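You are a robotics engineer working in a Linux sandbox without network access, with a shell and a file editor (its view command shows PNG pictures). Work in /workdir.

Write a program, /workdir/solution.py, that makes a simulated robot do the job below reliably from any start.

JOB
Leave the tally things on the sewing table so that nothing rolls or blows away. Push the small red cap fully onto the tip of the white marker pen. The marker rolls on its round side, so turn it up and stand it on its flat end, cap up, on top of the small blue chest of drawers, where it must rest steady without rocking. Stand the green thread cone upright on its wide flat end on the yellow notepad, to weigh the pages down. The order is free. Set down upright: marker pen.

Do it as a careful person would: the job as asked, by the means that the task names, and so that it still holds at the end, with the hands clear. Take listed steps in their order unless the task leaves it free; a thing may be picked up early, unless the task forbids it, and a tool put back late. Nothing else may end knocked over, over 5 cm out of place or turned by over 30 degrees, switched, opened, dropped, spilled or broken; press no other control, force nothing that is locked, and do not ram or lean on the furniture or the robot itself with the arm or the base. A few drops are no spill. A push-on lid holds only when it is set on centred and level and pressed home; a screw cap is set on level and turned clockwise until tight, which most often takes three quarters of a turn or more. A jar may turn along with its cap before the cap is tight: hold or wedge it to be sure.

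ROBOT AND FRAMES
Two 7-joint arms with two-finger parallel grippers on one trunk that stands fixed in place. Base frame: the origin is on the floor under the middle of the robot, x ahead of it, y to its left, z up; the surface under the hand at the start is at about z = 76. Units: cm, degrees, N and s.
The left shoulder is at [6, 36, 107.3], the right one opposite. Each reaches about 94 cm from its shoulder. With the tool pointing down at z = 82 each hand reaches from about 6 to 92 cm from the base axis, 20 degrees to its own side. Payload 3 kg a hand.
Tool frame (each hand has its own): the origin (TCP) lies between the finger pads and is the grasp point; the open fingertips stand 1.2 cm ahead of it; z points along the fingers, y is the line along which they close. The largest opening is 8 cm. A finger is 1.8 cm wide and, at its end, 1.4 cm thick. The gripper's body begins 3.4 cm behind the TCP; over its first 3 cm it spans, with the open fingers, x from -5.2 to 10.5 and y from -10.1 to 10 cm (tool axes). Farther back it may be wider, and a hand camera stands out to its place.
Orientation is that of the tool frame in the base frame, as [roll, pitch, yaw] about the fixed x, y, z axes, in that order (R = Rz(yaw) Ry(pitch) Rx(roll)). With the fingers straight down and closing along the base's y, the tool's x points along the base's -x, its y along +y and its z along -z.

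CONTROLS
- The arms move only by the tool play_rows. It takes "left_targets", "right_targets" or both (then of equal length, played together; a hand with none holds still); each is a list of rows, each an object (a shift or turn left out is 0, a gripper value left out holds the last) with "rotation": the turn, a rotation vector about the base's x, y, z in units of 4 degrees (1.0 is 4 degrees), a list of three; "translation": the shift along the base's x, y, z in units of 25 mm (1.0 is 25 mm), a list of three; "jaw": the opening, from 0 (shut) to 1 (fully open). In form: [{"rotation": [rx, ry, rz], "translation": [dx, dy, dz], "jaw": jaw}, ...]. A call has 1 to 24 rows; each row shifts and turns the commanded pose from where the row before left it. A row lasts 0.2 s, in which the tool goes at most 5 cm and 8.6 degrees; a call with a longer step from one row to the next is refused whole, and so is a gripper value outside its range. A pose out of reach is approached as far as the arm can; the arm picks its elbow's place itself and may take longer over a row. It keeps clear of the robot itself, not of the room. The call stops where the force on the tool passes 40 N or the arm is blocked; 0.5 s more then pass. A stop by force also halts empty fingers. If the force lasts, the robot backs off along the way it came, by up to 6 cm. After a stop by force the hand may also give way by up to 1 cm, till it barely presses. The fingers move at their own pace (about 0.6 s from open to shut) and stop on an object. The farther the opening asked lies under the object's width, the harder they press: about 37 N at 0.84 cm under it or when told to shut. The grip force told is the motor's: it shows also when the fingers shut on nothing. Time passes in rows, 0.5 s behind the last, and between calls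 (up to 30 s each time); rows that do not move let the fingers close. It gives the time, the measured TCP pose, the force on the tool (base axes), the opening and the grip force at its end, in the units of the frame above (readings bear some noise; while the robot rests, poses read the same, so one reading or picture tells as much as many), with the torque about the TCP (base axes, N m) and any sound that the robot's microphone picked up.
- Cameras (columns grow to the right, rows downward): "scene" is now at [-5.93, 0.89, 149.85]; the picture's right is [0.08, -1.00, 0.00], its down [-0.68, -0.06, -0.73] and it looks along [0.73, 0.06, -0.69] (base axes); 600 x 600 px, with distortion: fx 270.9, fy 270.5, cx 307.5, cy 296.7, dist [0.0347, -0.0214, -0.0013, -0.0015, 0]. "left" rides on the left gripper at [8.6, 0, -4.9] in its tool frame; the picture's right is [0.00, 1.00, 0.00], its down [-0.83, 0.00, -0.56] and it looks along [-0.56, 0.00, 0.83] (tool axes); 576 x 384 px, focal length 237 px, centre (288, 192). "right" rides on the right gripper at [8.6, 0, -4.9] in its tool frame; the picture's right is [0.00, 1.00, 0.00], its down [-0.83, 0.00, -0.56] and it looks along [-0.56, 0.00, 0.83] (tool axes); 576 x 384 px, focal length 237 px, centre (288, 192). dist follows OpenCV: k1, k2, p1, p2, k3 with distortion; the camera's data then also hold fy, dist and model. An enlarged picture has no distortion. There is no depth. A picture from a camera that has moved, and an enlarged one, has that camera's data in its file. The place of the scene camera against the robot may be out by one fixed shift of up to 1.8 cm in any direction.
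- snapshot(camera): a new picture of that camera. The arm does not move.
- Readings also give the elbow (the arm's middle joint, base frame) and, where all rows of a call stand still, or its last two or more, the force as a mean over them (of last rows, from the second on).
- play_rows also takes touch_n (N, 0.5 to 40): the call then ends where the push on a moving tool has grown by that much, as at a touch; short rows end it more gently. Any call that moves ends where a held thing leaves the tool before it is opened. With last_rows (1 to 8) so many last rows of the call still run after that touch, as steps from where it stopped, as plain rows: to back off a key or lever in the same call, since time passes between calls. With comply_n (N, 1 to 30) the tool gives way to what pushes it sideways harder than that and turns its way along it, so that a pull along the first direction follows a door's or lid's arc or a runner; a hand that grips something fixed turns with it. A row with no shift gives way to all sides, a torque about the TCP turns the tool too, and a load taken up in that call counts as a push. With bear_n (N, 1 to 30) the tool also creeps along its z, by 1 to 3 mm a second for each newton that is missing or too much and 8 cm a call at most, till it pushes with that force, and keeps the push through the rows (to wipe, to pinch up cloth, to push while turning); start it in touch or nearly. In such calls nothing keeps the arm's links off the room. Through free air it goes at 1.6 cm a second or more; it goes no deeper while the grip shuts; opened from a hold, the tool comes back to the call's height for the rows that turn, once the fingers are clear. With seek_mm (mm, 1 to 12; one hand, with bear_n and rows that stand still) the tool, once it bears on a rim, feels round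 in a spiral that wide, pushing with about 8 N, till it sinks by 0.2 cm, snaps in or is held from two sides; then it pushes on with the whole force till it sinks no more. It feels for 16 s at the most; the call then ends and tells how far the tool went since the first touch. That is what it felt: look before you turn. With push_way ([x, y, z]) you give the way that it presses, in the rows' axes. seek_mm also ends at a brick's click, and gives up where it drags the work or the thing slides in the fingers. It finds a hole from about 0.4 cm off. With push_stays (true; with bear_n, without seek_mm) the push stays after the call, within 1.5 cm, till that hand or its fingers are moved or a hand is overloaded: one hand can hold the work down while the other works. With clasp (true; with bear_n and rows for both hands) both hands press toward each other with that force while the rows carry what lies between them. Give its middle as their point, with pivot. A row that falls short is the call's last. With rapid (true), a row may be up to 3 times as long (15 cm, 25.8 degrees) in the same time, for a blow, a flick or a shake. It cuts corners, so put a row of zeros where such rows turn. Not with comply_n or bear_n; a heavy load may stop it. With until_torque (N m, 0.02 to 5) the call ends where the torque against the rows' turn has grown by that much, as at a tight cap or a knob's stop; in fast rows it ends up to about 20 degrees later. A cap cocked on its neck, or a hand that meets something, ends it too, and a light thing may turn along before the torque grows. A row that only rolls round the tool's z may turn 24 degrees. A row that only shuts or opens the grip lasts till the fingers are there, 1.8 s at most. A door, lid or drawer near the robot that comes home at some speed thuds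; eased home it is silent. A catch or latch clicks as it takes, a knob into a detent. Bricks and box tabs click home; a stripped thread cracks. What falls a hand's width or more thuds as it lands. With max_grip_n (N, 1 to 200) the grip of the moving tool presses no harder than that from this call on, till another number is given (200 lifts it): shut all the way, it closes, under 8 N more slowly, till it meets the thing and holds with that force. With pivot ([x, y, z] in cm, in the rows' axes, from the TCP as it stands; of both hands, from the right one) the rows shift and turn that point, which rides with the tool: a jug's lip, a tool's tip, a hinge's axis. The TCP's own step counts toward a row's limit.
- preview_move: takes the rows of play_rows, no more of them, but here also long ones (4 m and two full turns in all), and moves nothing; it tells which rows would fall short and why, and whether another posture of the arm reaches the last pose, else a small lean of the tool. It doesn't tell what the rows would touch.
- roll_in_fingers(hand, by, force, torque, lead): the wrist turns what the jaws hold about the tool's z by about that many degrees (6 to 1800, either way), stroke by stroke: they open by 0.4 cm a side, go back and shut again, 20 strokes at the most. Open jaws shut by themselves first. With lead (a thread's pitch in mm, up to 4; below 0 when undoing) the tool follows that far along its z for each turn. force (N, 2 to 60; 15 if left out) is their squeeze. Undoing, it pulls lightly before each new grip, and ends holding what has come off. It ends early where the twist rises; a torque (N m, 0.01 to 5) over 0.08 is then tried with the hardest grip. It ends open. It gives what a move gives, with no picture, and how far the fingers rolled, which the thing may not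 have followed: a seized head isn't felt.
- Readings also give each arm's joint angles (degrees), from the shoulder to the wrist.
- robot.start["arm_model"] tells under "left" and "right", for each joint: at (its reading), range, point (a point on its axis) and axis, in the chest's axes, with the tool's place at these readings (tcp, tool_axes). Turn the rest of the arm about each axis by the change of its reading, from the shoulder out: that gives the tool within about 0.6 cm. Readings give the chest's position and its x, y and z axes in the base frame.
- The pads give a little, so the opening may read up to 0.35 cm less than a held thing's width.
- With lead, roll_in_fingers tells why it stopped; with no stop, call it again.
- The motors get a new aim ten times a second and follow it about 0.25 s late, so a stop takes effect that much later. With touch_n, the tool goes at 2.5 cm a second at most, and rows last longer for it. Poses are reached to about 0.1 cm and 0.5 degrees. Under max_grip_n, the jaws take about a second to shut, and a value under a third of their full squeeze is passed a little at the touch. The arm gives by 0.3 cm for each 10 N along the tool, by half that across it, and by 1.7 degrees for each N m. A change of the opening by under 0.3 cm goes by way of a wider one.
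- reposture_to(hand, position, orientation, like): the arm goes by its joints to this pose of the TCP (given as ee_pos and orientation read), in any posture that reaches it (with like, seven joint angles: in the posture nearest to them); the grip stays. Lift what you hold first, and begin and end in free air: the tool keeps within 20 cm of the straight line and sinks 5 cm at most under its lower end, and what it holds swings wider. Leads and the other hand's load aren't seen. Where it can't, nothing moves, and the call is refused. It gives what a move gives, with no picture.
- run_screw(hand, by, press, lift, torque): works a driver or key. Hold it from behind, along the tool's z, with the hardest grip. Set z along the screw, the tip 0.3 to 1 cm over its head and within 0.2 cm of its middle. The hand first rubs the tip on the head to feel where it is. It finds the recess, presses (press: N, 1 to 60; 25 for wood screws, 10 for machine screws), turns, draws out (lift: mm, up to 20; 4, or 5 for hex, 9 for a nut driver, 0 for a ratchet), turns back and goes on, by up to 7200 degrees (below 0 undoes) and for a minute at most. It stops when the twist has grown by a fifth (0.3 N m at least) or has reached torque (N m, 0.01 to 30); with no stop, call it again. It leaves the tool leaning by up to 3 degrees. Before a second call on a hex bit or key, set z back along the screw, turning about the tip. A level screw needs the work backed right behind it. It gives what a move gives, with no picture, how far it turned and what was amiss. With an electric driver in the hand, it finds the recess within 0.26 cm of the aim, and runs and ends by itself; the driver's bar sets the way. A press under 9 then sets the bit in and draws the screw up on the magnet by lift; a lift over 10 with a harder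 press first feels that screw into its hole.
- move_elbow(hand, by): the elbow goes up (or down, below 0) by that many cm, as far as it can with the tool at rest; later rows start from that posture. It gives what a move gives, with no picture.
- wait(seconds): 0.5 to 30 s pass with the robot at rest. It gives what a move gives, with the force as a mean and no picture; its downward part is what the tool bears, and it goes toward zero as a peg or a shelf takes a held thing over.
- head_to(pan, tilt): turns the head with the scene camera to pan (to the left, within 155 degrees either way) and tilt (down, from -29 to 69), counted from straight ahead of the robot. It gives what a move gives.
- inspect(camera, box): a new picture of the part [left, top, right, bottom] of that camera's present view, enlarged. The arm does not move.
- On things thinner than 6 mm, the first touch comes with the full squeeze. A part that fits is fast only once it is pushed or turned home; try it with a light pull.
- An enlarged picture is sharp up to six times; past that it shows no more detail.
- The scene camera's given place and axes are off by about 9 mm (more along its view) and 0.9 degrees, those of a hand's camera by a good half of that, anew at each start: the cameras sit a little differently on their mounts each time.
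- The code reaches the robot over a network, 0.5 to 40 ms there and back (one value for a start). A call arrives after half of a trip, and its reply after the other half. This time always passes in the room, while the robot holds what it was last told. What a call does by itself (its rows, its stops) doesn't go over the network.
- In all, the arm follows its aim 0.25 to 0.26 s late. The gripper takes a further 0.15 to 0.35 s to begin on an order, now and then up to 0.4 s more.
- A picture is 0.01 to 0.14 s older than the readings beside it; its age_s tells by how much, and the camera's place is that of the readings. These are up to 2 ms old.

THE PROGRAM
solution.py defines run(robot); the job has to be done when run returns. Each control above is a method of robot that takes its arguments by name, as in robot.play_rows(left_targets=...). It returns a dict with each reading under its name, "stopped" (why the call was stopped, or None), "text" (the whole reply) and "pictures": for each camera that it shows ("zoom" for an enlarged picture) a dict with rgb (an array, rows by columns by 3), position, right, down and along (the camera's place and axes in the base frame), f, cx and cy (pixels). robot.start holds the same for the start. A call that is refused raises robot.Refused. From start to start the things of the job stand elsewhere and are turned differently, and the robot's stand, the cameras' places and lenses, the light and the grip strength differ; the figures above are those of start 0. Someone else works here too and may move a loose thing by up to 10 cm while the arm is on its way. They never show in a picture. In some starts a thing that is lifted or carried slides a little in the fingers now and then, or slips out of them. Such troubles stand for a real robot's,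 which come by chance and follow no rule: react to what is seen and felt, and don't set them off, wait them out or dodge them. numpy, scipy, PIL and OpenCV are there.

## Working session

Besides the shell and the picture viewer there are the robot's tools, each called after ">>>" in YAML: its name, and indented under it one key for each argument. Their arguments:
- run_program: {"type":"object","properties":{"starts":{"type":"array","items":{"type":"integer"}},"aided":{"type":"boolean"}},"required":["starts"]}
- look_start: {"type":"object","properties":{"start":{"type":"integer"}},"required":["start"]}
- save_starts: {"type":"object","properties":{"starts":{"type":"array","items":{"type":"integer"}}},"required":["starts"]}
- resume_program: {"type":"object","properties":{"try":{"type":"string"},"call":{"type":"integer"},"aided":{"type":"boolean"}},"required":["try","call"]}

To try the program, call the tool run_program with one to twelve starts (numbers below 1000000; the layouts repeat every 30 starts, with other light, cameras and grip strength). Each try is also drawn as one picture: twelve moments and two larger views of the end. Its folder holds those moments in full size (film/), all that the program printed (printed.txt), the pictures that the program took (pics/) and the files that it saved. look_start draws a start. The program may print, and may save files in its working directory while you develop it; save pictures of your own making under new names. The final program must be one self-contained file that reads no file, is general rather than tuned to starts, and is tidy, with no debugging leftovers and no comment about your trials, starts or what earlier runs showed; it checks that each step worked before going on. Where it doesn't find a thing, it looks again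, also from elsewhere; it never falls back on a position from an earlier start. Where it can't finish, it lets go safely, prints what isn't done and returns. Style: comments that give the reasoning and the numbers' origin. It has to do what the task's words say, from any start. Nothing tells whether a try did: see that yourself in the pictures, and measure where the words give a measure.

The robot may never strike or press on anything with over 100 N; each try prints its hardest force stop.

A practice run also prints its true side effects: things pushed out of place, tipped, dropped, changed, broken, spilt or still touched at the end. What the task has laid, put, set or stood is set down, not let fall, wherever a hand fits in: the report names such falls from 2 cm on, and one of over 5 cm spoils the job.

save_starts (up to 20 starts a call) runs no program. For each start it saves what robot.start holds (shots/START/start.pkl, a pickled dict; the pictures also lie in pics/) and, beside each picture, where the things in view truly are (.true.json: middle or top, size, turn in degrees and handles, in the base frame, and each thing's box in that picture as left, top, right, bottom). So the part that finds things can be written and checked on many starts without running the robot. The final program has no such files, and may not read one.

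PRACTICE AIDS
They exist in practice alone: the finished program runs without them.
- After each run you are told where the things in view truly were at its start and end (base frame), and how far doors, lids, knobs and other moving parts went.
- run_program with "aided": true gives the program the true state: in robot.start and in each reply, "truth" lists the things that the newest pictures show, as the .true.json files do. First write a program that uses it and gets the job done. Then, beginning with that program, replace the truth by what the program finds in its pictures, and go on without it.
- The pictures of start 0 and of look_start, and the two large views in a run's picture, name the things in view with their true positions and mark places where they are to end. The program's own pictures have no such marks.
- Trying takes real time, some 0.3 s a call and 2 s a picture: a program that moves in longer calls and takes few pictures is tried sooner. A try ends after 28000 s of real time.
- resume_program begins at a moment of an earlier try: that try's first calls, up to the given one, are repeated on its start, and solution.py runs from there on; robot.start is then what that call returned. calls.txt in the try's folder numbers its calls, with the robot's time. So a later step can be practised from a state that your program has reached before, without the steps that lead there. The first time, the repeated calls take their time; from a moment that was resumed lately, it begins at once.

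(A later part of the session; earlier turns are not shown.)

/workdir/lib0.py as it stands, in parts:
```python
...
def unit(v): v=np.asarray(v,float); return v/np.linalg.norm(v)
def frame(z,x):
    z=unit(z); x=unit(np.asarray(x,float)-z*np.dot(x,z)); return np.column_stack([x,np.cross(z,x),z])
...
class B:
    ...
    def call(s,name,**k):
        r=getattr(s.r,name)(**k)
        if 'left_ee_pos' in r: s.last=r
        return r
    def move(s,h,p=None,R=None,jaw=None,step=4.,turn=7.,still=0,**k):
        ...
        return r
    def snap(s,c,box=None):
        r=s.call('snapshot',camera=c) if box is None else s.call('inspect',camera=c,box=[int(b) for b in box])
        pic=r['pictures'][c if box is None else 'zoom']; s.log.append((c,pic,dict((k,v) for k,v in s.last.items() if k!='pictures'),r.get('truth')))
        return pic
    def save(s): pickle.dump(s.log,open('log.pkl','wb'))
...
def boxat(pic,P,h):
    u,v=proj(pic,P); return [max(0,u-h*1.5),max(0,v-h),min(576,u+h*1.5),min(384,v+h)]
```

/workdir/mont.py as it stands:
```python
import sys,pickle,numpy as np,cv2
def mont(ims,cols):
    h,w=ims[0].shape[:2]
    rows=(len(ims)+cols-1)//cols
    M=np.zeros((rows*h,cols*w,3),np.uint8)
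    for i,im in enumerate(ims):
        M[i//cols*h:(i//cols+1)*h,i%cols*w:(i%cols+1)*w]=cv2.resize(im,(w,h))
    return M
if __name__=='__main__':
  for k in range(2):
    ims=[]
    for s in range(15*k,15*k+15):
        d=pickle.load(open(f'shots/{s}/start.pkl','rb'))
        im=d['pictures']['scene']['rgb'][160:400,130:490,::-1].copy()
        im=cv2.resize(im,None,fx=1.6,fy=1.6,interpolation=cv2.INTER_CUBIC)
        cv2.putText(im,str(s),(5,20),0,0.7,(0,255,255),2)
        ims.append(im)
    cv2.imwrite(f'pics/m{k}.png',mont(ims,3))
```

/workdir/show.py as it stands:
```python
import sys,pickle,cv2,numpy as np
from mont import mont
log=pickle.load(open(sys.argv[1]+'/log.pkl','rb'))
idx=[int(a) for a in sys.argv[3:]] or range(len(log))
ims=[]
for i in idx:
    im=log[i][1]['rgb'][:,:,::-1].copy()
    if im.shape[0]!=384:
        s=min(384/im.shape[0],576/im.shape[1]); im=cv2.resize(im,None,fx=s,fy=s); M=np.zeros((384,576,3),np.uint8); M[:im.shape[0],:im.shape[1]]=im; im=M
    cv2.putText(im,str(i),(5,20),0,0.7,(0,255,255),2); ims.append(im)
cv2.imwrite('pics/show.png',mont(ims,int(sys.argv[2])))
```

>>> resume_program:
  try: "runs/005_start0"
  call: 21
  aided: true

```text
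start 0: the program ran to its end; ended at 93 s after 65 calls; force stops 0; side effects: marker/cap is still touched; picture: runs/007_start0/film.png
truly, at the start (base frame, cm): marker pen middle [61.9, 25.9, 76.9], turned 124.0 degrees; small parts chest middle [79.3, 28.1, 82.1], turned -99.0 degrees; green thread cone middle [54.9, -26.2, 82.0], turned -90.0 degrees; tally pad middle [77.0, -28.2, 76.4], turned 179.0 degrees; red thread cone middle [73.5, -9.0, 89.0], turned 180.0 degrees; marker cap middle [58.0, 14.8, 78.3], turned 180.0 degrees; upper parts drawer middle [79.2, 27.3, 83.7], slid to 0.0 (shut 0.0, open 11.0); lower parts drawer middle [79.2, 27.3, 77.9], slid to 0.0 (shut 0.0, open 11.0); handwheel middle [88.3, 14.5, 96.2], turned to 0.0 degrees (shut 0.0, open 360.0); stitch length dial middle [96.5, 20.6, 92.8], turned to -15.0 degrees (shut -105.0, open 105.0)
truly, at the end (base frame, cm): marker pen middle [58.1, 25.6, 82.1], turned -100.0 degrees; small parts chest middle [79.3, 28.1, 82.1], turned -99.0 degrees; green thread cone middle [54.9, -26.2, 82.0], turned -90.0 degrees; tally pad middle [77.0, -28.2, 76.4], turned 179.0 degrees; marker cap middle [58.1, 25.1, 91.2], turned 180.0 degrees; upper parts drawer middle [79.2, 27.3, 83.7], slid to 0.0 (shut 0.0, open 11.0); red thread cone middle [73.5, -9.0, 89.0], turned 180.0 degrees; lower parts drawer middle [79.2, 27.3, 77.9], slid to 0.0 (shut 0.0, open 11.0); handwheel middle [88.3, 14.5, 96.2], turned to 0.0 degrees (shut 0.0, open 360.0); reverse lever middle [96.3, 21.0, 86.8], turned to -0.0 degrees (shut 0.0, open 25.0)
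truly, parts that move: upper parts drawer slides from 0 (shut) to 110 (open) mm: 0 at the start, 0 to 0 on the way, 0 at the end; lower parts drawer slides from 0 (shut) to 110 (open) mm: 0 at the start, 0 to 0 on the way, 0 at the end; handwheel turns from 0 (shut) to 360 (open) degrees: 0 at the start, 0 to 0 on the way, 0 at the end; stitch length dial turns from -105 (shut) to 105 (open) degrees: -15 at the start, -15 to -15 on the way, -15 at the end; reverse lever turns from 0 (shut) to 25 (open) degrees: -0 at the start, -0 to -0 on the way, -0 at the end
 [58.05 25.62 92.18] [([58.1, 25.6, 82.1], 0), ([58.0, 25.5, 91.2], 0)] -> [58.02, 25.56, 90.63] [0.3, -0.7, -0.2] [([58.1, 25.6, 82.1], 0), ([58.0, 25.5, 89.6], 0)] True
(0, -0.1) [58.03 25.43 92.17] [([58.1, 25.6, 82.1], 0), ([58.0, 25.3, 91.2], 1)] -> [58.18, 25.43, 90.64] [-0.4, -0.2, 0.2] [([58.1, 25.5, 82.1], 0), ([58.2, 25.3, 89.6], 1)] True
(0.1, 0) [58.13 25.44 92.24] [([58.1, 25.6, 82.1], 0), ([58.1, 25.3, 91.2], 0)] -> [58.12, 25.52, 90.62] [0.0, -0.3, 1.2] [([58.1, 25.6, 82.1], 0), ([58.1, 25.4, 89.6], 0)] True
(-0.1, 0) [57.9  25.51 92.2 ] [([58.1, 25.6, 82.1], 0), ([57.9, 25.4, 91.2], 0)] -> [58.03, 25.46, 90.59] [-0.3, 0.4, 0.5] [([58.1, 25.6, 82.1], 0), ([58.0, 25.4, 89.6], 0)] True
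(0.1, 0.1) [58.15 25.58 92.3 ] [([58.1, 25.6, 82.1], 0), ([58.1, 25.5, 91.3], 0)] -> [58.23, 25.64, 90.64] [-0.3, 0.5, 0.4] [([58.1, 25.6, 82.1], 0), ([58.2, 25.5, 89.6], 0)] True
(-0.1, -0.1) [57.91 25.39 92.17] [([58.1, 25.6, 82.1], 0), ([57.9, 25.3, 91.2], 1)] -> [57.97, 25.4, 90.61] [0.3, -0.1, 1.0] [([58.1, 25.6, 82.1], 0), ([58.0, 25.3, 89.6], 1)] True
(0.1, -0.1) [58.18 25.42 92.23] [([58.1, 25.6, 82.1], 0), ([58.2, 25.3, 91.3], 0)] -> [58.05, 25.38, 90.63] [-0.3, 0.8, 1.6] [([58.1, 25.6, 82.1], 0), ([58.1, 25.3, 89.6], 0)] True
(-0.1, 0.1) [58.08 25.61 92.18] [([58.1, 25.6, 82.1], 0), ([58.1, 25.5, 91.2], 0)] -> [58.18, 25.63, 90.62] [-0.5, 0.2, 0.9] [([58.1, 25.6, 82.1], 0), ([58.2, 25.5, 89.6], 0)] True
(0, 0.2) [58.03 25.74 92.09] [([58.1, 25.6, 82.1], 0), ([58.0, 25.6, 91.1], 0)] -> [58.06, 25.72, 90.62] [-0.1, 0.1, 0.0] [([58.1, 25.6, 82.1], 0), ([58.1, 25.6, 89.6], 0)] True
(0, -0.2) [58.08 25.18 92.23] [([58.1, 25.6, 82.1], 0), ([58.1, 25.1, 91.2], 1)] -> [58.13, 25.3, 90.62] [0.1, -0.1, 0.5] [([58.1, 25.6, 82.1], 0), ([58.1, 25.2, 89.6], 1)] True
(0.2, 0) [58.29 25.53 92.21] [([58.1, 25.6, 82.1], 0), ([58.3, 25.4, 91.2], 0)] -> [58.23, 25.4, 90.61] [0.4, -0.2, 1.0] [([58.1, 25.6, 82.1], 0), ([58.2, 25.3, 89.6], 0)] True
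(-0.2, 0) [57.82 25.53 92.25] [([58.1, 25.6, 82.1], 0), ([57.8, 25.4, 91.3], 0)] -> [57.94, 25.55, 90.64] [0.5, -0.1, 0.8] [([58.1, 25.6, 82.1], 0), ([58.0, 25.5, 89.6], 0)] True
(0, 0.3) [58.11 25.8  92.2 ] [([58.1, 25.6, 82.1], 0), ([58.1, 25.7, 91.2], 0)] -> [58.05, 25.83, 90.63] [0.2, -0.7, 1.3] [([58.1, 25.6, 82.1], 0), ([58.1, 25.7, 89.6], 0)] True
(0, -0.3) [58.04 25.18 92.2 ] [([58.1, 25.6, 82.1], 0), ([58.0, 25.1, 91.2], 0)] -> [58.18, 25.18, 90.61] [-0.1, 0.1, 0.7] [([58.1, 25.6, 82.1], 0), ([58.2, 25.1, 89.6], 0)] True
```

```bash
cd /workdir; cat $(ls -d runs/* | tail -1)/printed.txt
```

```text
(0, 0) [57.96 25.51 92.27] [([58.1, 25.6, 82.1], 0), ([58.0, 25.4, 91.3], 0)] -> [58.12, 25.5, 90.58] [-0.1, 0.3, 0.5] [([58.1, 25.6, 82.1], 0), ([58.1, 25.4, 89.6], 0)] True
(0, 0.1) [58.05 25.62 92.18] [([58.1, 25.6, 82.1], 0), ([58.0, 25.5, 91.2], 0)] -> [58.02, 25.56, 90.63] [0.3, -0.7, -0.2] [([58.1, 25.6, 82.1], 0), ([58.0, 25.5, 89.6], 0)] True
(0, -0.1) [58.03 25.43 92.17] [([58.1, 25.6, 82.1], 0), ([58.0, 25.3, 91.2], 1)] -> [58.18, 25.43, 90.64] [-0.4, -0.2, 0.2] [([58.1, 25.5, 82.1], 0), ([58.2, 25.3, 89.6], 1)] True
(0.1, 0) [58.13 25.44 92.24] [([58.1, 25.6, 82.1], 0), ([58.1, 25.3, 91.2], 0)] -> [58.12, 25.52, 90.62] [0.0, -0.3, 1.2] [([58.1, 25.6, 82.1], 0), ([58.1, 25.4, 89.6], 0)] True
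(-0.1, 0) [57.9  25.51 92.2 ] [([58.1, 25.6, 82.1], 0), ([57.9, 25.4, 91.2], 0)] -> [58.03, 25.46, 90.59] [-0.3, 0.4, 0.5] [([58.1, 25.6, 82.1], 0), ([58.0, 25.4, 89.6], 0)] True
(0.1, 0.1) [58.15 25.58 92.3 ] [([58.1, 25.6, 82.1], 0), ([58.1, 25.5, 91.3], 0)] -> [58.23, 25.64, 90.64] [-0.3, 0.5, 0.4] [([58.1, 25.6, 82.1], 0), ([58.2, 25.5, 89.6], 0)] True
(-0.1, -0.1) [57.91 25.39 92.17] [([58.1, 25.6, 82.1], 0), ([57.9, 25.3, 91.2], 1)] -> [57.97, 25.4, 90.61] [0.3, -0.1, 1.0] [([58.1, 25.6, 82.1], 0), ([58.0, 25.3, 89.6], 1)] True
(0.1, -0.1) [58.18 25.42 92.23] [([58.1, 25.6, 82.1], 0), ([58.2, 25.3, 91.3], 0)] -> [58.05, 25.38, 90.63] [-0.3, 0.8, 1.6] [([58.1, 25.6, 82.1], 0), ([58.1, 25.3, 89.6], 0)] True
(-0.1, 0.1) [58.08 25.61 92.18] [([58.1, 25.6, 82.1], 0), ([58.1, 25.5, 91.2], 0)] -> [58.18, 25.63, 90.62] [-0.5, 0.2, 0.9] [([58.1, 25.6, 82.1], 0), ([58.2, 25.5, 89.6], 0)] True
(0, 0.2) [58.03 25.74 92.09] [([58.1, 25.6, 82.1], 0), ([58.0, 25.6, 91.1], 0)] -> [58.06, 25.72, 90.62] [-0.1, 0.1, 0.0] [([58.1, 25.6, 82.1], 0), ([58.1, 25.6, 89.6], 0)] True
(0, -0.2) [58.08 25.18 92.23] [([58.1, 25.6, 82.1], 0), ([58.1, 25.1, 91.2], 1)] -> [58.13, 25.3, 90.62] [0.1, -0.1, 0.5] [([58.1, 25.6, 82.1], 0), ([58.1, 25.2, 89.6], 1)] True
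(0.2, 0) [58.29 25.53 92.21] [([58.1, 25.6, 82.1], 0), ([58.3, 25.4, 91.2], 0)] -> [58.23, 25.4, 90.61] [0.4, -0.2, 1.0] [([58.1, 25.6, 82.1], 0), ([58.2, 25.3, 89.6], 0)] True
(-0.2, 0) [57.82 25.53 92.25] [([58.1, 25.6, 82.1], 0), ([57.8, 25.4, 91.3], 0)] -> [57.94, 25.55, 90.64] [0.5, -0.1, 0.8] [([58.1, 25.6, 82.1], 0), ([58.0, 25.5, 89.6], 0)] True
(0, 0.3) [58.11 25.8  92.2 ] [([58.1, 25.6, 82.1], 0), ([58.1, 25.7, 91.2], 0)] -> [58.05, 25.83, 90.63] [0.2, -0.7, 1.3] [([58.1, 25.6, 82.1], 0), ([58.1, 25.7, 89.6], 0)] True
(0, -0.3) [58.04 25.18 92.2 ] [([58.1, 25.6, 82.1], 0), ([58.0, 25.1, 91.2], 0)] -> [58.18, 25.18, 90.61] [-0.1, 0.1, 0.7] [([58.1, 25.6, 82.1], 0), ([58.2, 25.1, 89.6], 0)] True
```

```bash
cd /workdir; cat lib0.py > solution.py; cat >> solution.py <<'E'
def tr(b,n):
    return [(t['centre'],t['tilt']) for t in b.last['truth'] if t['name'] in n]
N=['marker pen','marker cap']
def run(robot):
    b=B(robot); b.quiet=True
    cap=np.array([58,14.8,78.3]); pen=np.array([58.1,25.5,82.1])
    D=frame(-Z,[0,-1,0])
    b.move('left',cap+[0,0,8],D,jaw=0.5)
    b.move('left',[58,14.8,79.3],D)
    b.move('left',jaw=0,still=4)
    b.move('left',[58,14.8,93],D)
    b.move('left',[58.1,25.5,92.2],D)
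    b.snap('left',[228,190,348,270])
    # side views with the other hand
    b.move('right',[45,-10,103],frame(-Z,[-1,0,0]))
    b.move('right',[44,10,84],frame([0.5,0.8,-0.3],[0,0,1]),turn=5)
    print(b.last['text'])
    p=b.snap('right')
    b.snap('right',boxat(p,[58.1,25.5,88],32))
    b.move('left',[58.1,25.5,104],D)
    b.move('left',[54,26,104],frame([-0.3,-1,0],[0,0,-1]),turn=5)
    p=b.snap('right'); c=np.array(tr(b,N)[-1][0])
    b.snap('right',boxat(p,c,32))
    b.save()
E
```

```text
(no output)
```

>>> resume_program:
  try: "runs/005_start0"
  call: 21
  aided: true

```text
start 0: the program crashed; ended at 51 s after 16 calls; force stops 0; side effects: marker/cap is still touched; picture: runs/008_start0/film.png
truly, at the start (base frame, cm): marker pen middle [61.9, 25.9, 76.9], turned 124.0 degrees; small parts chest middle [79.3, 28.1, 82.1], turned -99.0 degrees; green thread cone middle [54.9, -26.2, 82.0], turned -90.0 degrees; tally pad middle [77.0, -28.2, 76.4], turned 179.0 degrees; red thread cone middle [73.5, -9.0, 89.0], turned 180.0 degrees; marker cap middle [58.0, 14.8, 78.3], turned 180.0 degrees; upper parts drawer middle [79.2, 27.3, 83.7], slid to 0.0 (shut 0.0, open 11.0); lower parts drawer middle [79.2, 27.3, 77.9], slid to 0.0 (shut 0.0, open 11.0); handwheel middle [88.3, 14.5, 96.2], turned to 0.0 degrees (shut 0.0, open 360.0); stitch length dial middle [96.5, 20.6, 92.8], turned to -15.0 degrees (shut -105.0, open 105.0)
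truly, at the end (base frame, cm): marker pen middle [58.1, 25.6, 82.1], turned -100.0 degrees; small parts chest middle [79.3, 28.1, 82.1], turned -99.0 degrees; green thread cone middle [54.9, -26.2, 82.0], turned -90.0 degrees; tally pad middle [77.0, -28.2, 76.4], turned 179.0 degrees; marker cap middle [55.1, 25.2, 103.3], turned -87.0 degrees; upper parts drawer middle [79.2, 27.3, 83.7], slid to 0.0 (shut 0.0, open 11.0); lower parts drawer middle [79.2, 27.3, 77.9], slid to 0.0 (shut 0.0, open 11.0); red thread cone middle [73.5, -9.0, 89.0], turned 180.0 degrees; handwheel middle [88.3, 14.5, 96.2], turned to 0.0 degrees (shut 0.0, open 360.0); spare presser foot middle [81.8, 25.5, 78.1], turned -49.0 degrees; reverse lever middle [96.3, 21.0, 86.8], turned to -0.0 degrees (shut 0.0, open 25.0)
truly, parts that move: upper parts drawer slides from 0 (shut) to 110 (open) mm: 0 at the start, 0 to 0 on the way, 0 at the end; lower parts drawer slides from 0 (shut) to 110 (open) mm: 0 at the start, 0 to 0 on the way, 0 at the end; handwheel turns from 0 (shut) to 360 (open) degrees: 0 at the start, 0 to 0 on the way, 0 at the end; stitch length dial turns from -105 (shut) to 105 (open) degrees: -15 at the start, -15 to -15 on the way, -15 at the end; reverse lever turns from 0 (shut) to 25 (open) degrees: -0 at the start, -0 to -0 on the way, -0 at the end
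time: 43.6
left_ee_pos: [58.08, 25.4, 92.29]
left_orientation: [-179.8, -0.1, -90.0]
left_force: [0.1, 0.5, 0.2]
left_wrist_torque: [0.01, 0.01, -0.03]
left_opening: 1.73
left_grip_force: 37.1
left_joint angles: [13.5, 9.4, -2.1, 130.7, 0.7, 39.7, 100.9]
left_elbow: [18.88, 33.35, 137.13]
right_ee_pos: [44.01, 9.43, 84.54]
right_orientation: [174.9, -71.1, 65.5]
right_force: [-0.2, 0.6, 0.9]
right_wrist_torque: [0.03, 0.03, 0.06]
right_opening: 7.96
right_grip_force: 0.1
right_joint angles: [17.9, 29.0, 27.6, 132.4, 163.6, 47.0, -8.7]
right_elbow: [25.33, -25.39, 131.51]
right hand out of reach, approached as far as the arm can: row 3 (row 3: joint 5 at its end (1 is at the shoulder); short by 0.7 cm and 3.0 degrees)
right joints allow a turn about the tool's z of: [140.0, -210.0]
chest position: [-0.01, -0.04, 107.32]
chest axes: [[1.0, 0.0, -0.0002], [0.0, 1.0, 0.0002], [0.0002, -0.0002, 1.0]]
head pan, tilt: [4.9, 43.3]
Traceback (most recent call last):
  File "solution.py", line 62, in run
    b.snap('right',boxat(p,c,32))
    ~~~~~~^^^^^^^^^^^^^^^^^^^^^^^
  File "solution.py", line 31, in snap
    r=s.call('snapshot',camera=c) if box is None else s.call('inspect',camera=c,box=[int(b) for b in box])
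                                                      ~~~~~~^^^^^^^^^^^^^^^^^^^^^^^^^^^^^^^^^^^^^^^^^^^^^^
  File "solution.py", line 12, in call
    r=getattr(s.r,name)(**k)
Refused: -714 is not a number from 0 to 384
```

```bash
cd /workdir; python3 show.py $(ls -d runs/* | tail -1) 3
```

```text
Traceback (most recent call last):
  File "/workdir/show.py", line 3, in <module>
    log=pickle.load(open(sys.argv[1]+'/log.pkl','rb'))
                    ~~~~^^^^^^^^^^^^^^^^^^^^^^^^^^^^^
FileNotFoundError: [Errno 2] No such file or directory: 'runs/008_start0/log.pkl'
```

View /workdir/pics/show.png

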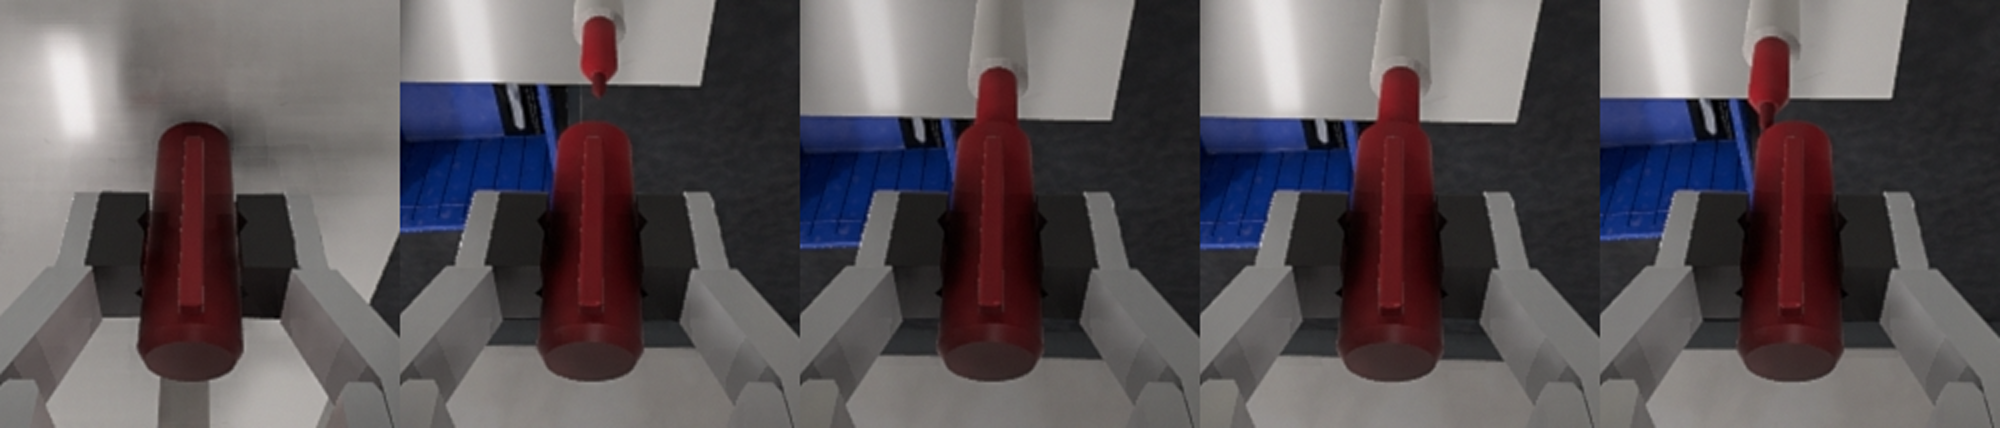

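```bash
cd /workdir; ls runs/008_start0/pics; python3 -c "
import cv2,glob
from mont import mont
f=sorted(glob.glob('runs/008_start0/pics/*.png'))[-4:]; print(f)
cv2.imwrite('pics/show.png',mont([cv2.imread(x) for x in f],2))"
```

```text
027_left.json
027_left.png
034_zoom.json
034_zoom.png
039_right.json
039_right.png
040_zoom.json
040_zoom.png
045_right.json
045_right.png
['runs/008_start0/pics/034_zoom.png', 'runs/008_start0/pics/039_right.png', 'runs/008_start0/pics/040_zoom.png', 'runs/008_start0/pics/045_right.png']
```

View /workdir/pics/show.png

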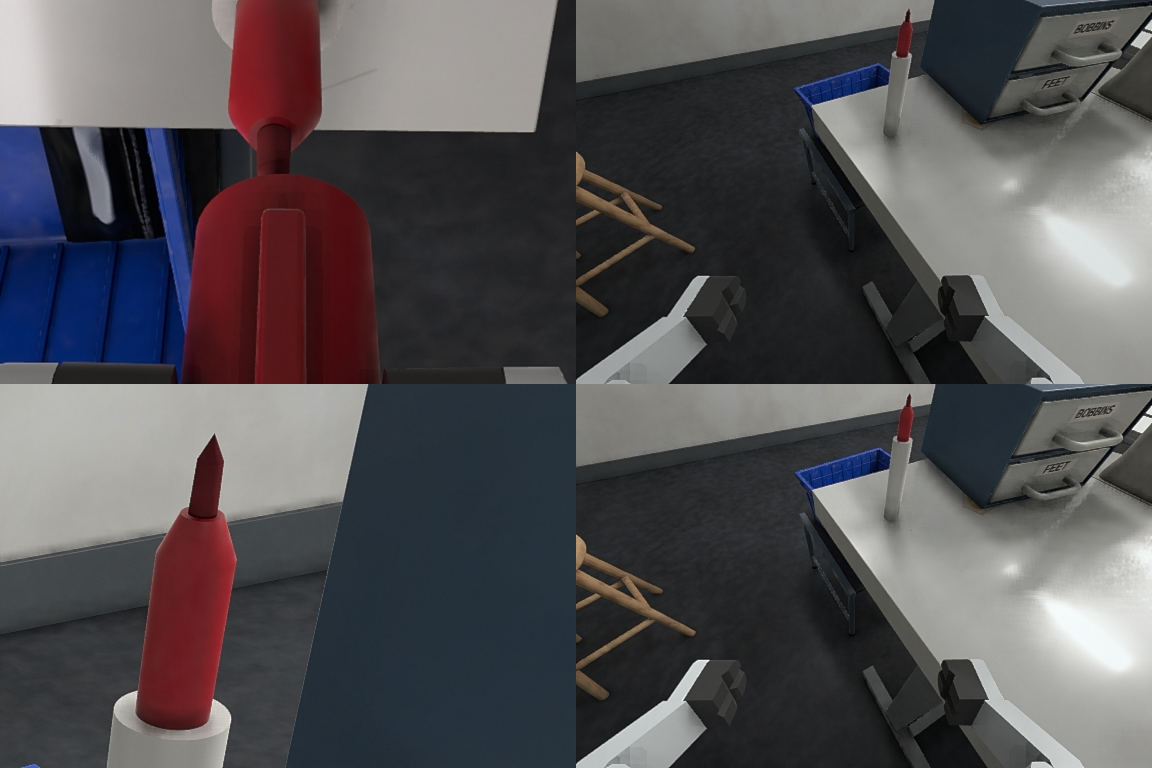

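```bash
cd /workdir; cat lib0.py > solution.py; cat >> solution.py <<'E'
def tr(b,n):
    return [(t['centre'],t['tilt']) for t in b.last['truth'] if t['name'] in n]
N=['marker pen','marker cap']
def run(robot):
    b=B(robot); b.quiet=True
    cap=np.array([58,14.8,78.3]); pen=np.array([58.1,25.5,82.1])
    D=frame(-Z,[0,-1,0])
    b.move('left',cap+[0,0,8],D,jaw=0.5)
    b.move('left',[58,14.8,79.3],D)
    b.move('left',jaw=0,still=4)
    b.move('left',[58,14.8,103],D)
    b.move('right',[45,-10,103],frame(-Z,[-1,0,0]))
    b.move('right',[48,2,92],frame([0.5,0.8,-0.0],[0,0,1]),turn=5)
    p=b.snap('right')
    tgt=p['position']+p['along']*17+p['down']*-3
    zz=unit(p['position']-tgt); zz=unit(zz)
    print(tgt,zz)
    b.move('left',tgt-zz*2+[0,0,8],D)
    b.move('left',tgt-zz*3,frame(unit([zz[0],zz[1],-0.3]),[0,0,-1]),turn=5)
    print(b.last['text'])
    p=b.snap('right'); c=np.array(tr(b,['marker cap'])[-1][0])
    b.save()
    b.snap('right',boxat(p,c,40))
    b.save()
E
```

```text
(no output)
```

```bash
cd /workdir; cp solution.py exp_mouth.py; cat lib0.py > solution.py; cat >> solution.py <<'E'
def tr(b,n):
    return [(t['centre'],t['tilt']) for t in b.last['truth'] if t['name'] in n]
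N=['marker pen','marker cap']
def run(robot):
    b=B(robot); b.quiet=True
    cap=np.array([58,14.8,78.3]); pen=np.array([58.1,25.5,82.1])
    D=frame(-Z,[0,-1,0])
    b.move('left',cap+[0,0,8],D,jaw=0.5)
    b.move('left',[58,14.8,79.3],D)
    b.move('left',jaw=0,still=4)
    b.move('left',[58,14.8,93],D)
    b.move('left',[58.1,25.5,92.2],D)
    r=b.move('left',[58.1,25.5,88.5],D,touch_n=2,step=0.25)
    print(r['left_ee_pos'],r['left_force'],tr(b,N))
    r=b.call('play_rows',left_targets=[{}]*5,bear_n=20,seek_mm=3)
    print(r['text'],tr(b,N))
    b.snap('left',[228,190,348,270])
    r=b.call('play_rows',left_targets=[{}]*10,bear_n=30)
    print(r['left_ee_pos'],r['left_force'],r['stopped'],tr(b,N))
    b.snap('left',[228,190,348,270])
    b.save()
E
```

```text
(no output)
```

>>> resume_program:
  try: "runs/005_start0"
  call: 21
  aided: true

```text
start 0: the program ran to its end; ended at 43 s after 10 calls; force stops 0; side effects: marker/cap is still touched; picture: runs/009_start0/film.png
truly, at the start (base frame, cm): marker pen middle [61.9, 25.9, 76.9], turned 124.0 degrees; small parts chest middle [79.3, 28.1, 82.1], turned -99.0 degrees; green thread cone middle [54.9, -26.2, 82.0], turned -90.0 degrees; tally pad middle [77.0, -28.2, 76.4], turned 179.0 degrees; red thread cone middle [73.5, -9.0, 89.0], turned 180.0 degrees; marker cap middle [58.0, 14.8, 78.3], turned 180.0 degrees; upper parts drawer middle [79.2, 27.3, 83.7], slid to 0.0 (shut 0.0, open 11.0); lower parts drawer middle [79.2, 27.3, 77.9], slid to 0.0 (shut 0.0, open 11.0); handwheel middle [88.3, 14.5, 96.2], turned to 0.0 degrees (shut 0.0, open 360.0); stitch length dial middle [96.5, 20.6, 92.8], turned to -15.0 degrees (shut -105.0, open 105.0)
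truly, at the end (base frame, cm): marker pen middle [58.5, 25.5, 82.1], turned -100.0 degrees; small parts chest middle [79.3, 28.1, 82.1], turned -99.0 degrees; green thread cone middle [54.9, -26.2, 82.0], turned -90.0 degrees; tally pad middle [77.0, -28.2, 76.4], turned 179.0 degrees; marker cap middle [58.6, 25.2, 87.1], turned 180.0 degrees; upper parts drawer middle [79.2, 27.3, 83.7], slid to 0.0 (shut 0.0, open 11.0); lower parts drawer middle [79.2, 27.3, 77.9], slid to 0.0 (shut 0.0, open 11.0); red thread cone middle [73.5, -9.0, 89.0], turned 180.0 degrees; handwheel middle [88.3, 14.5, 96.2], turned to 0.0 degrees (shut 0.0, open 360.0); reverse lever middle [96.3, 21.0, 86.8], turned to -0.0 degrees (shut 0.0, open 25.0)
truly, parts that move: upper parts drawer slides from 0 (shut) to 110 (open) mm: 0 at the start, 0 to 0 on the way, 0 at the end; lower parts drawer slides from 0 (shut) to 110 (open) mm: 0 at the start, 0 to 0 on the way, 0 at the end; handwheel turns from 0 (shut) to 360 (open) degrees: 0 at the start, 0 to 0 on the way, 0 at the end; stitch length dial turns from -105 (shut) to 105 (open) degrees: -15 at the start, -15 to -15 on the way, -15 at the end; reverse lever turns from 0 (shut) to 25 (open) degrees: -0 at the start, -0 to -0 on the way, -0 at the end
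[58.12, 25.52, 88.34] [-0.3, -0.8, 0.4] [([58.1, 25.6, 82.1], 0), ([58.1, 25.4, 87.5], 0)]
time: 40.6
left_ee_pos: [58.29, 25.48, 88.03]
left_orientation: [179.6, 0.1, -90.0]
left_force: [-0.4, 0.1, 1.9]
left_mean force: [-0.72, 0.12, 9.89]
left_wrist_torque: [0.03, 0.03, -0.02]
left_opening: 1.73
left_grip_force: 37.1
left_joint angles: [13.3, 14.9, -1.9, 130.5, 0.9, 35.0, 100.8]
left_elbow: [21.51, 32.51, 135.77]
right_ee_pos: [57.32, -20.11, 103.06]
right_orientation: [-180.0, 0.0, -180.0]
right_force: [0.3, -0.4, -0.9]
right_mean force: [-0.19, 0.07, 0.04]
right_wrist_torque: [-0.01, 0.01, -0.01]
right_opening: 7.96
right_grip_force: 0.1
right_joint angles: [12.8, 0.7, 4.4, 123.9, -0.1, 55.3, 17.3]
right_elbow: [14.47, -33.46, 138.8]
left joints allow a turn about the tool's z of: [350.0, -20.0]
the left tool went since the first touch: [0.09, -0.02, -0.08]
chest position: [-0.03, -0.02, 107.32]
chest axes: [[1.0, 0.0, 0.0], [0.0, 1.0, 0.0], [0.0, 0.0, 1.0]]
head pan, tilt: [4.9, 43.3]
heard: snap
stopped in row 5 (left hand): it sank and bears again, or is held from two sides; the commanded pose is now the measured one [([58.2, 25.5, 82.1], 1), ([58.3, 25.3, 87.1], 1)]
[58.6, 25.39, 87.94] [-2.0, 0.4, 29.8] None [([58.5, 25.5, 82.1], 2), ([58.6, 25.2, 87.1], 1)]
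```

```bash
cd /workdir; python3 - <<'E'
s=open('lib0.py').read()
s=s.replace("    def snap(","""    def path(s,h,poses,**k):
        p0,R0=s.cmd[h]; rows=[]
        for p,R in poses:
            rows.append({'translation':list((p-p0)/2.5),'rotation':list(np.degrees(Rot.from_matrix(R@R0.T).as_rotvec())/4)}); p0,R0=p,R
        r=s.call('play_rows',**{h+'_targets':rows},**k)
        s.cmd[h]=s.pose(h) if r['stopped'] else (p0,R0)
        return r
    def snap(""")
open('lib0.py','w').write(s)
E
cat lib0.py > solution.py; cat >> solution.py <<'E'
def tr(b,n):
    return [(t['centre'],t['tilt']) for t in b.last['truth'] if t['name'] in n]
N=['marker pen','marker cap']
def run(robot):
    b=B(robot); b.quiet=True
    cap=np.array([58,14.8,78.3])
    D=frame(-Z,[0,-1,0])
    b.move('left',cap+[0,0,8],D,jaw=0.5)
    b.move('left',[58,14.8,79.3],D)
    b.move('left',jaw=0,still=4)
    b.move('left',[58,14.8,93],D)
    b.move('left',[58.1,25.5,92.6],D)
    L=3.35
    e=np.array([0,1.,0])
    def pose(P,de,dz,th):
        R=Rot.from_rotvec(np.cross(e,Z)*np.radians(th)).as_matrix()@D
        return P+e*de+Z*dz-R[:,2]*L,R
    T=22
    for dx,dy,dz in [(0,0,0),(.15,0,0),(-.15,0,0),(0,.15,0),(0,-.15,0),(.25,0,0),(-.25,0,0),(0,0,.1),(0,0,-.1),(.15,.15,0),(-.15,-.15,0),(0,.25,0),(0,-.25,0)]:
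        pen=np.array(tr(b,N[:1])[0][0])
        P=np.array([pen[0]+dx,pen[1]+dy-0.05,87.25+dz])
        print('trial',dx,dy,dz,pen)
        b.move('left',*pose(P,0,1.8,0))
        for name,pp in [('in',[pose(P,0,z,0) for z in (1.3,.9,.55)]),
                  ('tilt',[pose(P,-.25*i/6,.5,T*i/6) for i in range(1,7)]),
                  ('dip',[pose(P,-.25,z,T) for z in (.35,.2,.1)]),
                  ('hook',[pose(P,x,z,T) for x,z in ((-.1,.08),(.1,.05),(.3,.0))]),
                  ('straight',[pose(P,.3,-.25*i/8,T*(1-i/8)) for i in range(1,9)]),
                  ('down',[pose(P,.3-.1*i,-.25-.25*i,0) for i in range(1,4)])]:
            r=b.path('left',pp,touch_n=3)
            if r['stopped'] or name=='down': print('  ',name,np.round(b.pose('left')[0]+b.pose('left')[1][:,2]*L-P,2),r['left_force'],tr(b,N),'STOP' if r['stopped'] else 'OK')
            if r['stopped']: break
        p,R=b.cmd['left']; m=p+R[:,2]*L
        b.move('left',*pose(np.array([pen[0],pen[1],87.25]),0,max(m[2]-87.25,-1)+0.6,0),step=.5,turn=4)
        b.move('left',*pose(np.array([pen[0],pen[1],87.25]),0,1.8,0),step=1)
        if tr(b,N[:1])[0][1]>20: break
E
```

```text
(no output)
```

>>> resume_program:
  try: "runs/005_start0"
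  call: 21
  aided: true

```text
start 0: the program ran to its end; ended at 179 s after 121 calls; force stops 0; side effects: marker/cap is still touched; picture: runs/010_start0/film.png
truly, at the start (base frame, cm): marker pen middle [61.9, 25.9, 76.9], turned 124.0 degrees; small parts chest middle [79.3, 28.1, 82.1], turned -99.0 degrees; green thread cone middle [54.9, -26.2, 82.0], turned -90.0 degrees; tally pad middle [77.0, -28.2, 76.4], turned 179.0 degrees; red thread cone middle [73.5, -9.0, 89.0], turned 180.0 degrees; marker cap middle [58.0, 14.8, 78.3], turned 180.0 degrees; upper parts drawer middle [79.2, 27.3, 83.7], slid to 0.0 (shut 0.0, open 11.0); lower parts drawer middle [79.2, 27.3, 77.9], slid to 0.0 (shut 0.0, open 11.0); handwheel middle [88.3, 14.5, 96.2], turned to 0.0 degrees (shut 0.0, open 360.0); stitch length dial middle [96.5, 20.6, 92.8], turned to -15.0 degrees (shut -105.0, open 105.0)
truly, at the end (base frame, cm): marker pen middle [58.0, 25.8, 82.1], turned -101.0 degrees; small parts chest middle [79.3, 28.1, 82.1], turned -99.0 degrees; green thread cone middle [54.9, -26.2, 82.0], turned -90.0 degrees; tally pad middle [77.0, -28.2, 76.4], turned 179.0 degrees; marker cap middle [58.0, 25.8, 91.2], turned 180.0 degrees; upper parts drawer middle [79.2, 27.3, 83.7], slid to 0.0 (shut 0.0, open 11.0); red thread cone middle [73.5, -9.0, 89.0], turned 180.0 degrees; lower parts drawer middle [79.2, 27.3, 77.9], slid to 0.0 (shut 0.0, open 11.0); handwheel middle [88.3, 14.5, 96.2], turned to 0.0 degrees (shut 0.0, open 360.0); reverse lever middle [96.3, 21.0, 86.8], turned to -0.0 degrees (shut 0.0, open 25.0)
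truly, parts that move: upper parts drawer slides from 0 (shut) to 110 (open) mm: 0 at the start, 0 to 0 on the way, 0 at the end; lower parts drawer slides from 0 (shut) to 110 (open) mm: 0 at the start, 0 to 0 on the way, 0 at the end; handwheel turns from 0 (shut) to 360 (open) degrees: 0 at the start, 0 to 0 on the way, 0 at the end; stitch length dial turns from -105 (shut) to 105 (open) degrees: -15 at the start, -15 to -15 on the way, -15 at the end; reverse lever turns from 0 (shut) to 25 (open) degrees: -0 at the start, -0 to -0 on the way, -0 at the end
trial 0 0 0 [58.1 25.6 82.1]
   down [ 0.06 -0.02 -0.95] [-0.2, 0.1, 0.1] [([58.2, 25.6, 82.1], 0), ([58.1, 25.4, 88.7], 0)] OK
trial 0.15 0 0 [58.2 25.7 82.1]
   down [-0.09  0.03 -1.04] [-0.1, 0.1, -0.3] [([58.2, 25.8, 82.1], 0), ([58.2, 25.6, 88.6], 0)] OK
trial -0.15 0 0 [58.2 25.8 82.1]
   down [-0.05  0.06 -0.97] [0.5, 0.3, 0.0] [([58.1, 25.9, 82.1], 1), ([58.0, 25.7, 88.6], 0)] OK
trial 0 0.15 0 [58.1 26.  82.1]
   down [ 0.02  0.09 -0.94] [0.7, 0.2, 0.0] [([58.1, 26.3, 82.1], 1), ([58.1, 26.1, 88.7], 1)] OK
trial 0 -0.15 0 [58.1 26.4 82.1]
   down [-0.11 -0.   -0.99] [0.4, -0.5, -0.2] [([58.0, 26.3, 82.1], 0), ([58.0, 26.1, 88.6], 0)] OK
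trial 0.25 0 0 [58.  26.4 82.1]
   straight [-0.05  0.22  0.06] [-0.3, -0.4, 3.0] [([58.0, 26.6, 82.1], 2), ([58.2, 26.1, 89.6], 9)] STOP
trial -0.25 0 0 [58.  26.4 82.1]
   down [ 0.01 -0.02 -1.08] [0.2, -0.3, 1.1] [([57.8, 26.5, 82.1], 2), ([57.7, 26.2, 88.5], 1)] OK
trial 0 0 0.1 [57.9 26.3 82.1]
   down [ 0.06 -0.08 -1.21] [-0.1, 0.3, 0.7] [([57.9, 26.2, 82.1], 0), ([57.9, 26.1, 88.5], 1)] OK
trial 0 0 -0.1 [57.9 26.2 82.1]
   down [ 0.09 -0.03 -1.09] [0.1, -0.5, 0.8] [([58.0, 26.3, 82.1], 2), ([58.0, 26.0, 88.4], 0)] OK
trial 0.15 0.15 0 [57.9 26.  82.1]
   down [ 0.06  0.11 -1.11] [-0.1, 0.1, 1.4] [([58.1, 26.4, 82.1], 2), ([58.1, 26.1, 88.5], 0)] OK
trial -0.15 -0.15 0 [58.  26.1 82.1]
   down [ 0.09 -0.02 -1.11] [0.5, 0.4, 1.1] [([57.9, 26.1, 82.1], 2), ([57.9, 25.8, 88.5], 0)] OK
trial 0 0.25 0 [57.9 25.8 82.1]
   down [ 0.14  0.03 -1.14] [0.7, -0.2, 0.6] [([58.0, 26.0, 82.1], 1), ([58.0, 25.9, 88.5], 0)] OK
trial 0 -0.25 0 [58.  26.  82.1]
   down [ 0.06 -0.02 -1.15] [-0.5, 0.9, 1.6] [([58.0, 25.9, 82.1], 2), ([58.1, 25.6, 88.5], 0)] OK
```

```bash
cd /workdir; cat lib0.py > solution.py; cat >> solution.py <<'E'
R0=np.diag([-1.,1,-1])
def ori(psi,t): return Rot.from_euler('ZXY',[psi,0,t],degrees=True).as_matrix()@R0
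def zoomon(b,h,P,half):
    p,R=b.pose(h); cam=p+R@[8.6,0,-4.9]; d=R.T@(np.array(P)-cam)
    z=d@[-.563,0,.826]; u=288+236.8*d[1]/z; v=192+236.8*(d@[-.826,0,-.563])/z
    u=np.clip(u,half*1.5,576-half*1.5); v=np.clip(v,half,384-half)
    return b.snap(h,[u-half*1.5,v-half,u+half*1.5,v+half])
def run(robot):
    b=B(robot)
    cap=np.array([58,15,78.3]); neck=np.array([58.3,23.5,76.9])
    for psi,t,off in [(0,0,(0,0,8)),(0,-25,(-3,0,9)),(0,20,(0,0,12)),(-60,0,(0,4,10)),(-90,-20,(0,4,10)),(-90,0,(0,5,18)),(60,0,(0,0,10)),(90,-25,(0,-2,8)),(120,0,(0,0,14)),(170,0,(-3,2,16)),(40,-10,(0,6,8))]:
        b.move('left',np.array([*(cap+off)[:2],100]),b.cmd.get('left',b.pose('left'))[1]) if psi in(170,) else None
        b.move('left',cap+off,ori(psi,t))
        zoomon(b,'left',cap,48); zoomon(b,'left',neck,48)
    b.move('left',[60,18,88],ori(0,10))
    b.snap('left'); b.snap('left',[120,250,216,314]); b.snap('left',[360,250,456,314]); b.snap('left',[108,144,468,384])
    b.move('left',jaw=0.3,still=5)
    b.snap('left',[216,240,360,336])
    b.move('left',jaw=0.0,still=5)
    b.snap('left',[216,240,360,336])
    b.move('left',[45,35,115],ori(0,-30),jaw=1)
    b.snap('left')
    b.move('left',[55,45,115],ori(-50,-50))
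    b.snap('left')
    b.move('left',[70,52,112],ori(-70,-50))
    b.snap('left')
    cone=np.array([54.9,-26.2,82])
    b.move('right',[50,-30,100],ori(0,-20)); zoomon(b,'right',cone,96)
    b.move('right',[48,-34,92],ori(40,-45)); b.snap('right'); zoomon(b,'right',cone,140)
    b.move('right',[62,-42,100],ori(80,-50)); b.snap('right')
    b.move('right',[66,-45,125],ori(85,-60)); b.snap('right')
    b.call('head_to',pan=0,tilt=30); b.snap('scene'); b.snap('scene',[0,150,300,450]); b.snap('scene',[300,150,600,450])
    b.save()
E
```

```text
(no output)
```

>>> run_program:
  starts: [0]
  aided: true

```text
start 0: the program ran to its end; ended at 50 s after 62 calls; force stops 0; side effects: none; picture: runs/011_start0/film.png
truly, at the start (base frame, cm): marker pen middle [61.9, 25.9, 76.9], turned 124.0 degrees; small parts chest middle [79.3, 28.1, 82.1], turned -99.0 degrees; green thread cone middle [54.9, -26.2, 82.0], turned -90.0 degrees; tally pad middle [77.0, -28.2, 76.4], turned 179.0 degrees; red thread cone middle [73.5, -9.0, 89.0], turned 180.0 degrees; marker cap middle [58.0, 14.8, 78.3], turned 180.0 degrees; upper parts drawer middle [79.2, 27.3, 83.7], slid to 0.0 (shut 0.0, open 11.0); lower parts drawer middle [79.2, 27.3, 77.9], slid to 0.0 (shut 0.0, open 11.0); handwheel middle [88.3, 14.5, 96.2], turned to 0.0 degrees (shut 0.0, open 360.0); stitch length dial middle [96.5, 20.6, 92.8], turned to -15.0 degrees (shut -105.0, open 105.0)
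truly, at the end (base frame, cm): marker pen middle [61.9, 25.9, 76.9], turned 124.0 degrees; small parts chest middle [79.3, 28.1, 82.1], turned -99.0 degrees; green thread cone middle [54.9, -26.2, 82.0], turned -90.0 degrees; tally pad middle [77.0, -28.2, 76.4], turned 179.0 degrees; upper parts drawer middle [79.2, 27.3, 83.7], slid to 0.0 (shut 0.0, open 11.0); speed dial middle [93.9, 18.5, 103.7], turned to 0.0 degrees (shut -90.0, open 90.0)
truly, parts that move: upper parts drawer slides from 0 (shut) to 110 (open) mm: 0 at the start, 0 to 0 on the way, 0 at the end; lower parts drawer slides from 0 (shut) to 110 (open) mm: 0 at the start, 0 to 0 on the way, 0 at the end; handwheel turns from 0 (shut) to 360 (open) degrees: 0 at the start, 0 to 0 on the way, 0 at the end; stitch length dial turns from -105 (shut) to 105 (open) degrees: -15 at the start, -15 to -15 on the way, -15 at the end; reverse lever turns from 0 (shut) to 25 (open) degrees: -0 at the start, -0 to -0 on the way, -0 at the end; speed dial turns from -90 (shut) to 90 (open) degrees: 0 at the start, 0 to 0 on the way, 0 at the end
0.2, 0.0] open 7.99 0.1 q [-9.3, 7.7, 26.8, 126.7, -5.0, 46.2, -68.9] None
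left t 15.8 to [58.  15.  88.3] err [ 0.08 -0.08  0.15] rot 0.36 F [-0.5, 0.2, 0.9] open 7.99 0.0 q [13.6, 18.3, 8.4, 124.8, -4.0, 37.2, 85.1] None
left t 18.4 to [58.  13.  86.3] err [0.02 0.01 0.09] rot 0.20 F [-0.7, -0.6, 0.2] open 7.99 0.1 q [69.3, 35.0, -42.6, 113.8, 1.8, 52.1, 118.5] None
left t 21.0 to [58.  15.  92.3] err [-0.05 -0.15  0.11] rot 0.14 F [0.4, 0.5, 0.4] open 7.99 0.0 q [82.4, 28.5, -62.6, 122.5, 34.2, 48.9, 119.0] None
left t 22.2 to [ 55.  17. 100.] err [-0.04 -0.2   0.14] rot 0.22 F [0.2, -0.2, -0.2] open 7.99 0.1 q [106.7, 27.5, -89.8, 126.6, 33.2, 57.9, 117.8] None
left t 23.9 to [55.  17.  94.3] err [-0.01  0.01  2.95] rot 24.20 F [-0.2, 0.1, -0.6] open 7.99 0.1 q [94.9, 98.8, -107.5, 123.0, 88.1, 109.2, 118.7] None
left t 28.3 to [58.  21.  86.3] err [ 0.02 -0.01  2.94] rot 24.07 F [-0.7, -0.6, 0.4] open 7.99 0.0 q [97.7, 79.9, -87.5, 126.4, 81.2, 72.3, -11.7] None
left t 30.3 to [60. 18. 88.] err [ 0.03 -0.07  2.91] rot 24.07 F [-0.5, 0.7, 0.0] open 7.99 0.0 q [83.9, 69.7, -85.0, 109.2, 68.3, 88.1, -46.3] None
left t 32.7 to [60. 18. 88.] err [ 0.05 -0.06  2.95] rot 24.07 F [-1.1, 0.0, -0.7] open 2.39 0.0 q [83.9, 69.7, -85.0, 109.1, 68.2, 88.1, -46.3] None
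left t 34.9 to [60. 18. 88.] err [ 0.05 -0.06  2.95] rot 24.07 F [0.3, 1.2, 0.0] open 0.01 28.7 q [83.9, 69.7, -85.0, 109.1, 68.2, 88.1, -46.3] None
left t 37.3 to [ 45.  35. 115.] err [-0.05  0.05  3.01] rot 24.25 F [0.4, -0.2, 0.0] open 7.99 0.1 q [113.9, 76.9, -136.7, 148.9, 64.1, 78.6, -69.6] None
left t 39.4 to [ 55.  45. 115.] err [-0.07  0.05  3.03] rot 24.49 F [0.6, 0.1, 0.2] open 7.99 0.0 q [102.6, 27.8, -136.7, 130.6, 70.4, 81.3, -131.3] None
left t 41.0 to [ 70.  52. 112.] err [ 0.2  -0.18  3.04] rot 24.22 F [0.2, 0.3, -0.6] open 7.99 0.1 q [111.6, -29.3, -126.4, 88.8, 27.8, 73.9, -121.3] None
right t 42.4 to [ 50. -30. 100.] err [-0.06  0.13 -0.15] rot 0.22 F [-0.3, 0.6, 0.4] open 7.96 0.1 q [7.5, -18.8, 0.4, 157.6, -6.8, 21.5, 13.5] None
right t 44.3 to [ 48. -34.  92.] err [-0.04  0.13 -0.06] rot 0.29 F [0.0, 0.0, 0.3] open 7.96 0.0 q [75.4, -38.5, -91.0, 169.2, -4.2, -13.3, -60.2] None
right t 46.1 to [ 62. -42. 100.] err [-0.14  0.04  0.05] rot 0.40 F [-0.1, -0.5, 0.4] open 7.96 0.0 q [88.1, -57.4, -96.7, 120.8, -9.0, 52.6, -86.6] None
right t 48.2 to [ 66. -45. 125.] err [-0.19 -0.11 -0.06] rot 0.23 F [0.5, -0.4, 0.7] open 7.96 0.1 q [97.0, -56.9, -84.7, 86.6, 1.3, 82.8, -78.3] None
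```

```bash
cd /workdir; python3 show.py $(ls -d runs/* | tail -1) 4 22 23 25 26 28 29 30 31 32 33 34 35
```

```text
(no output)
```

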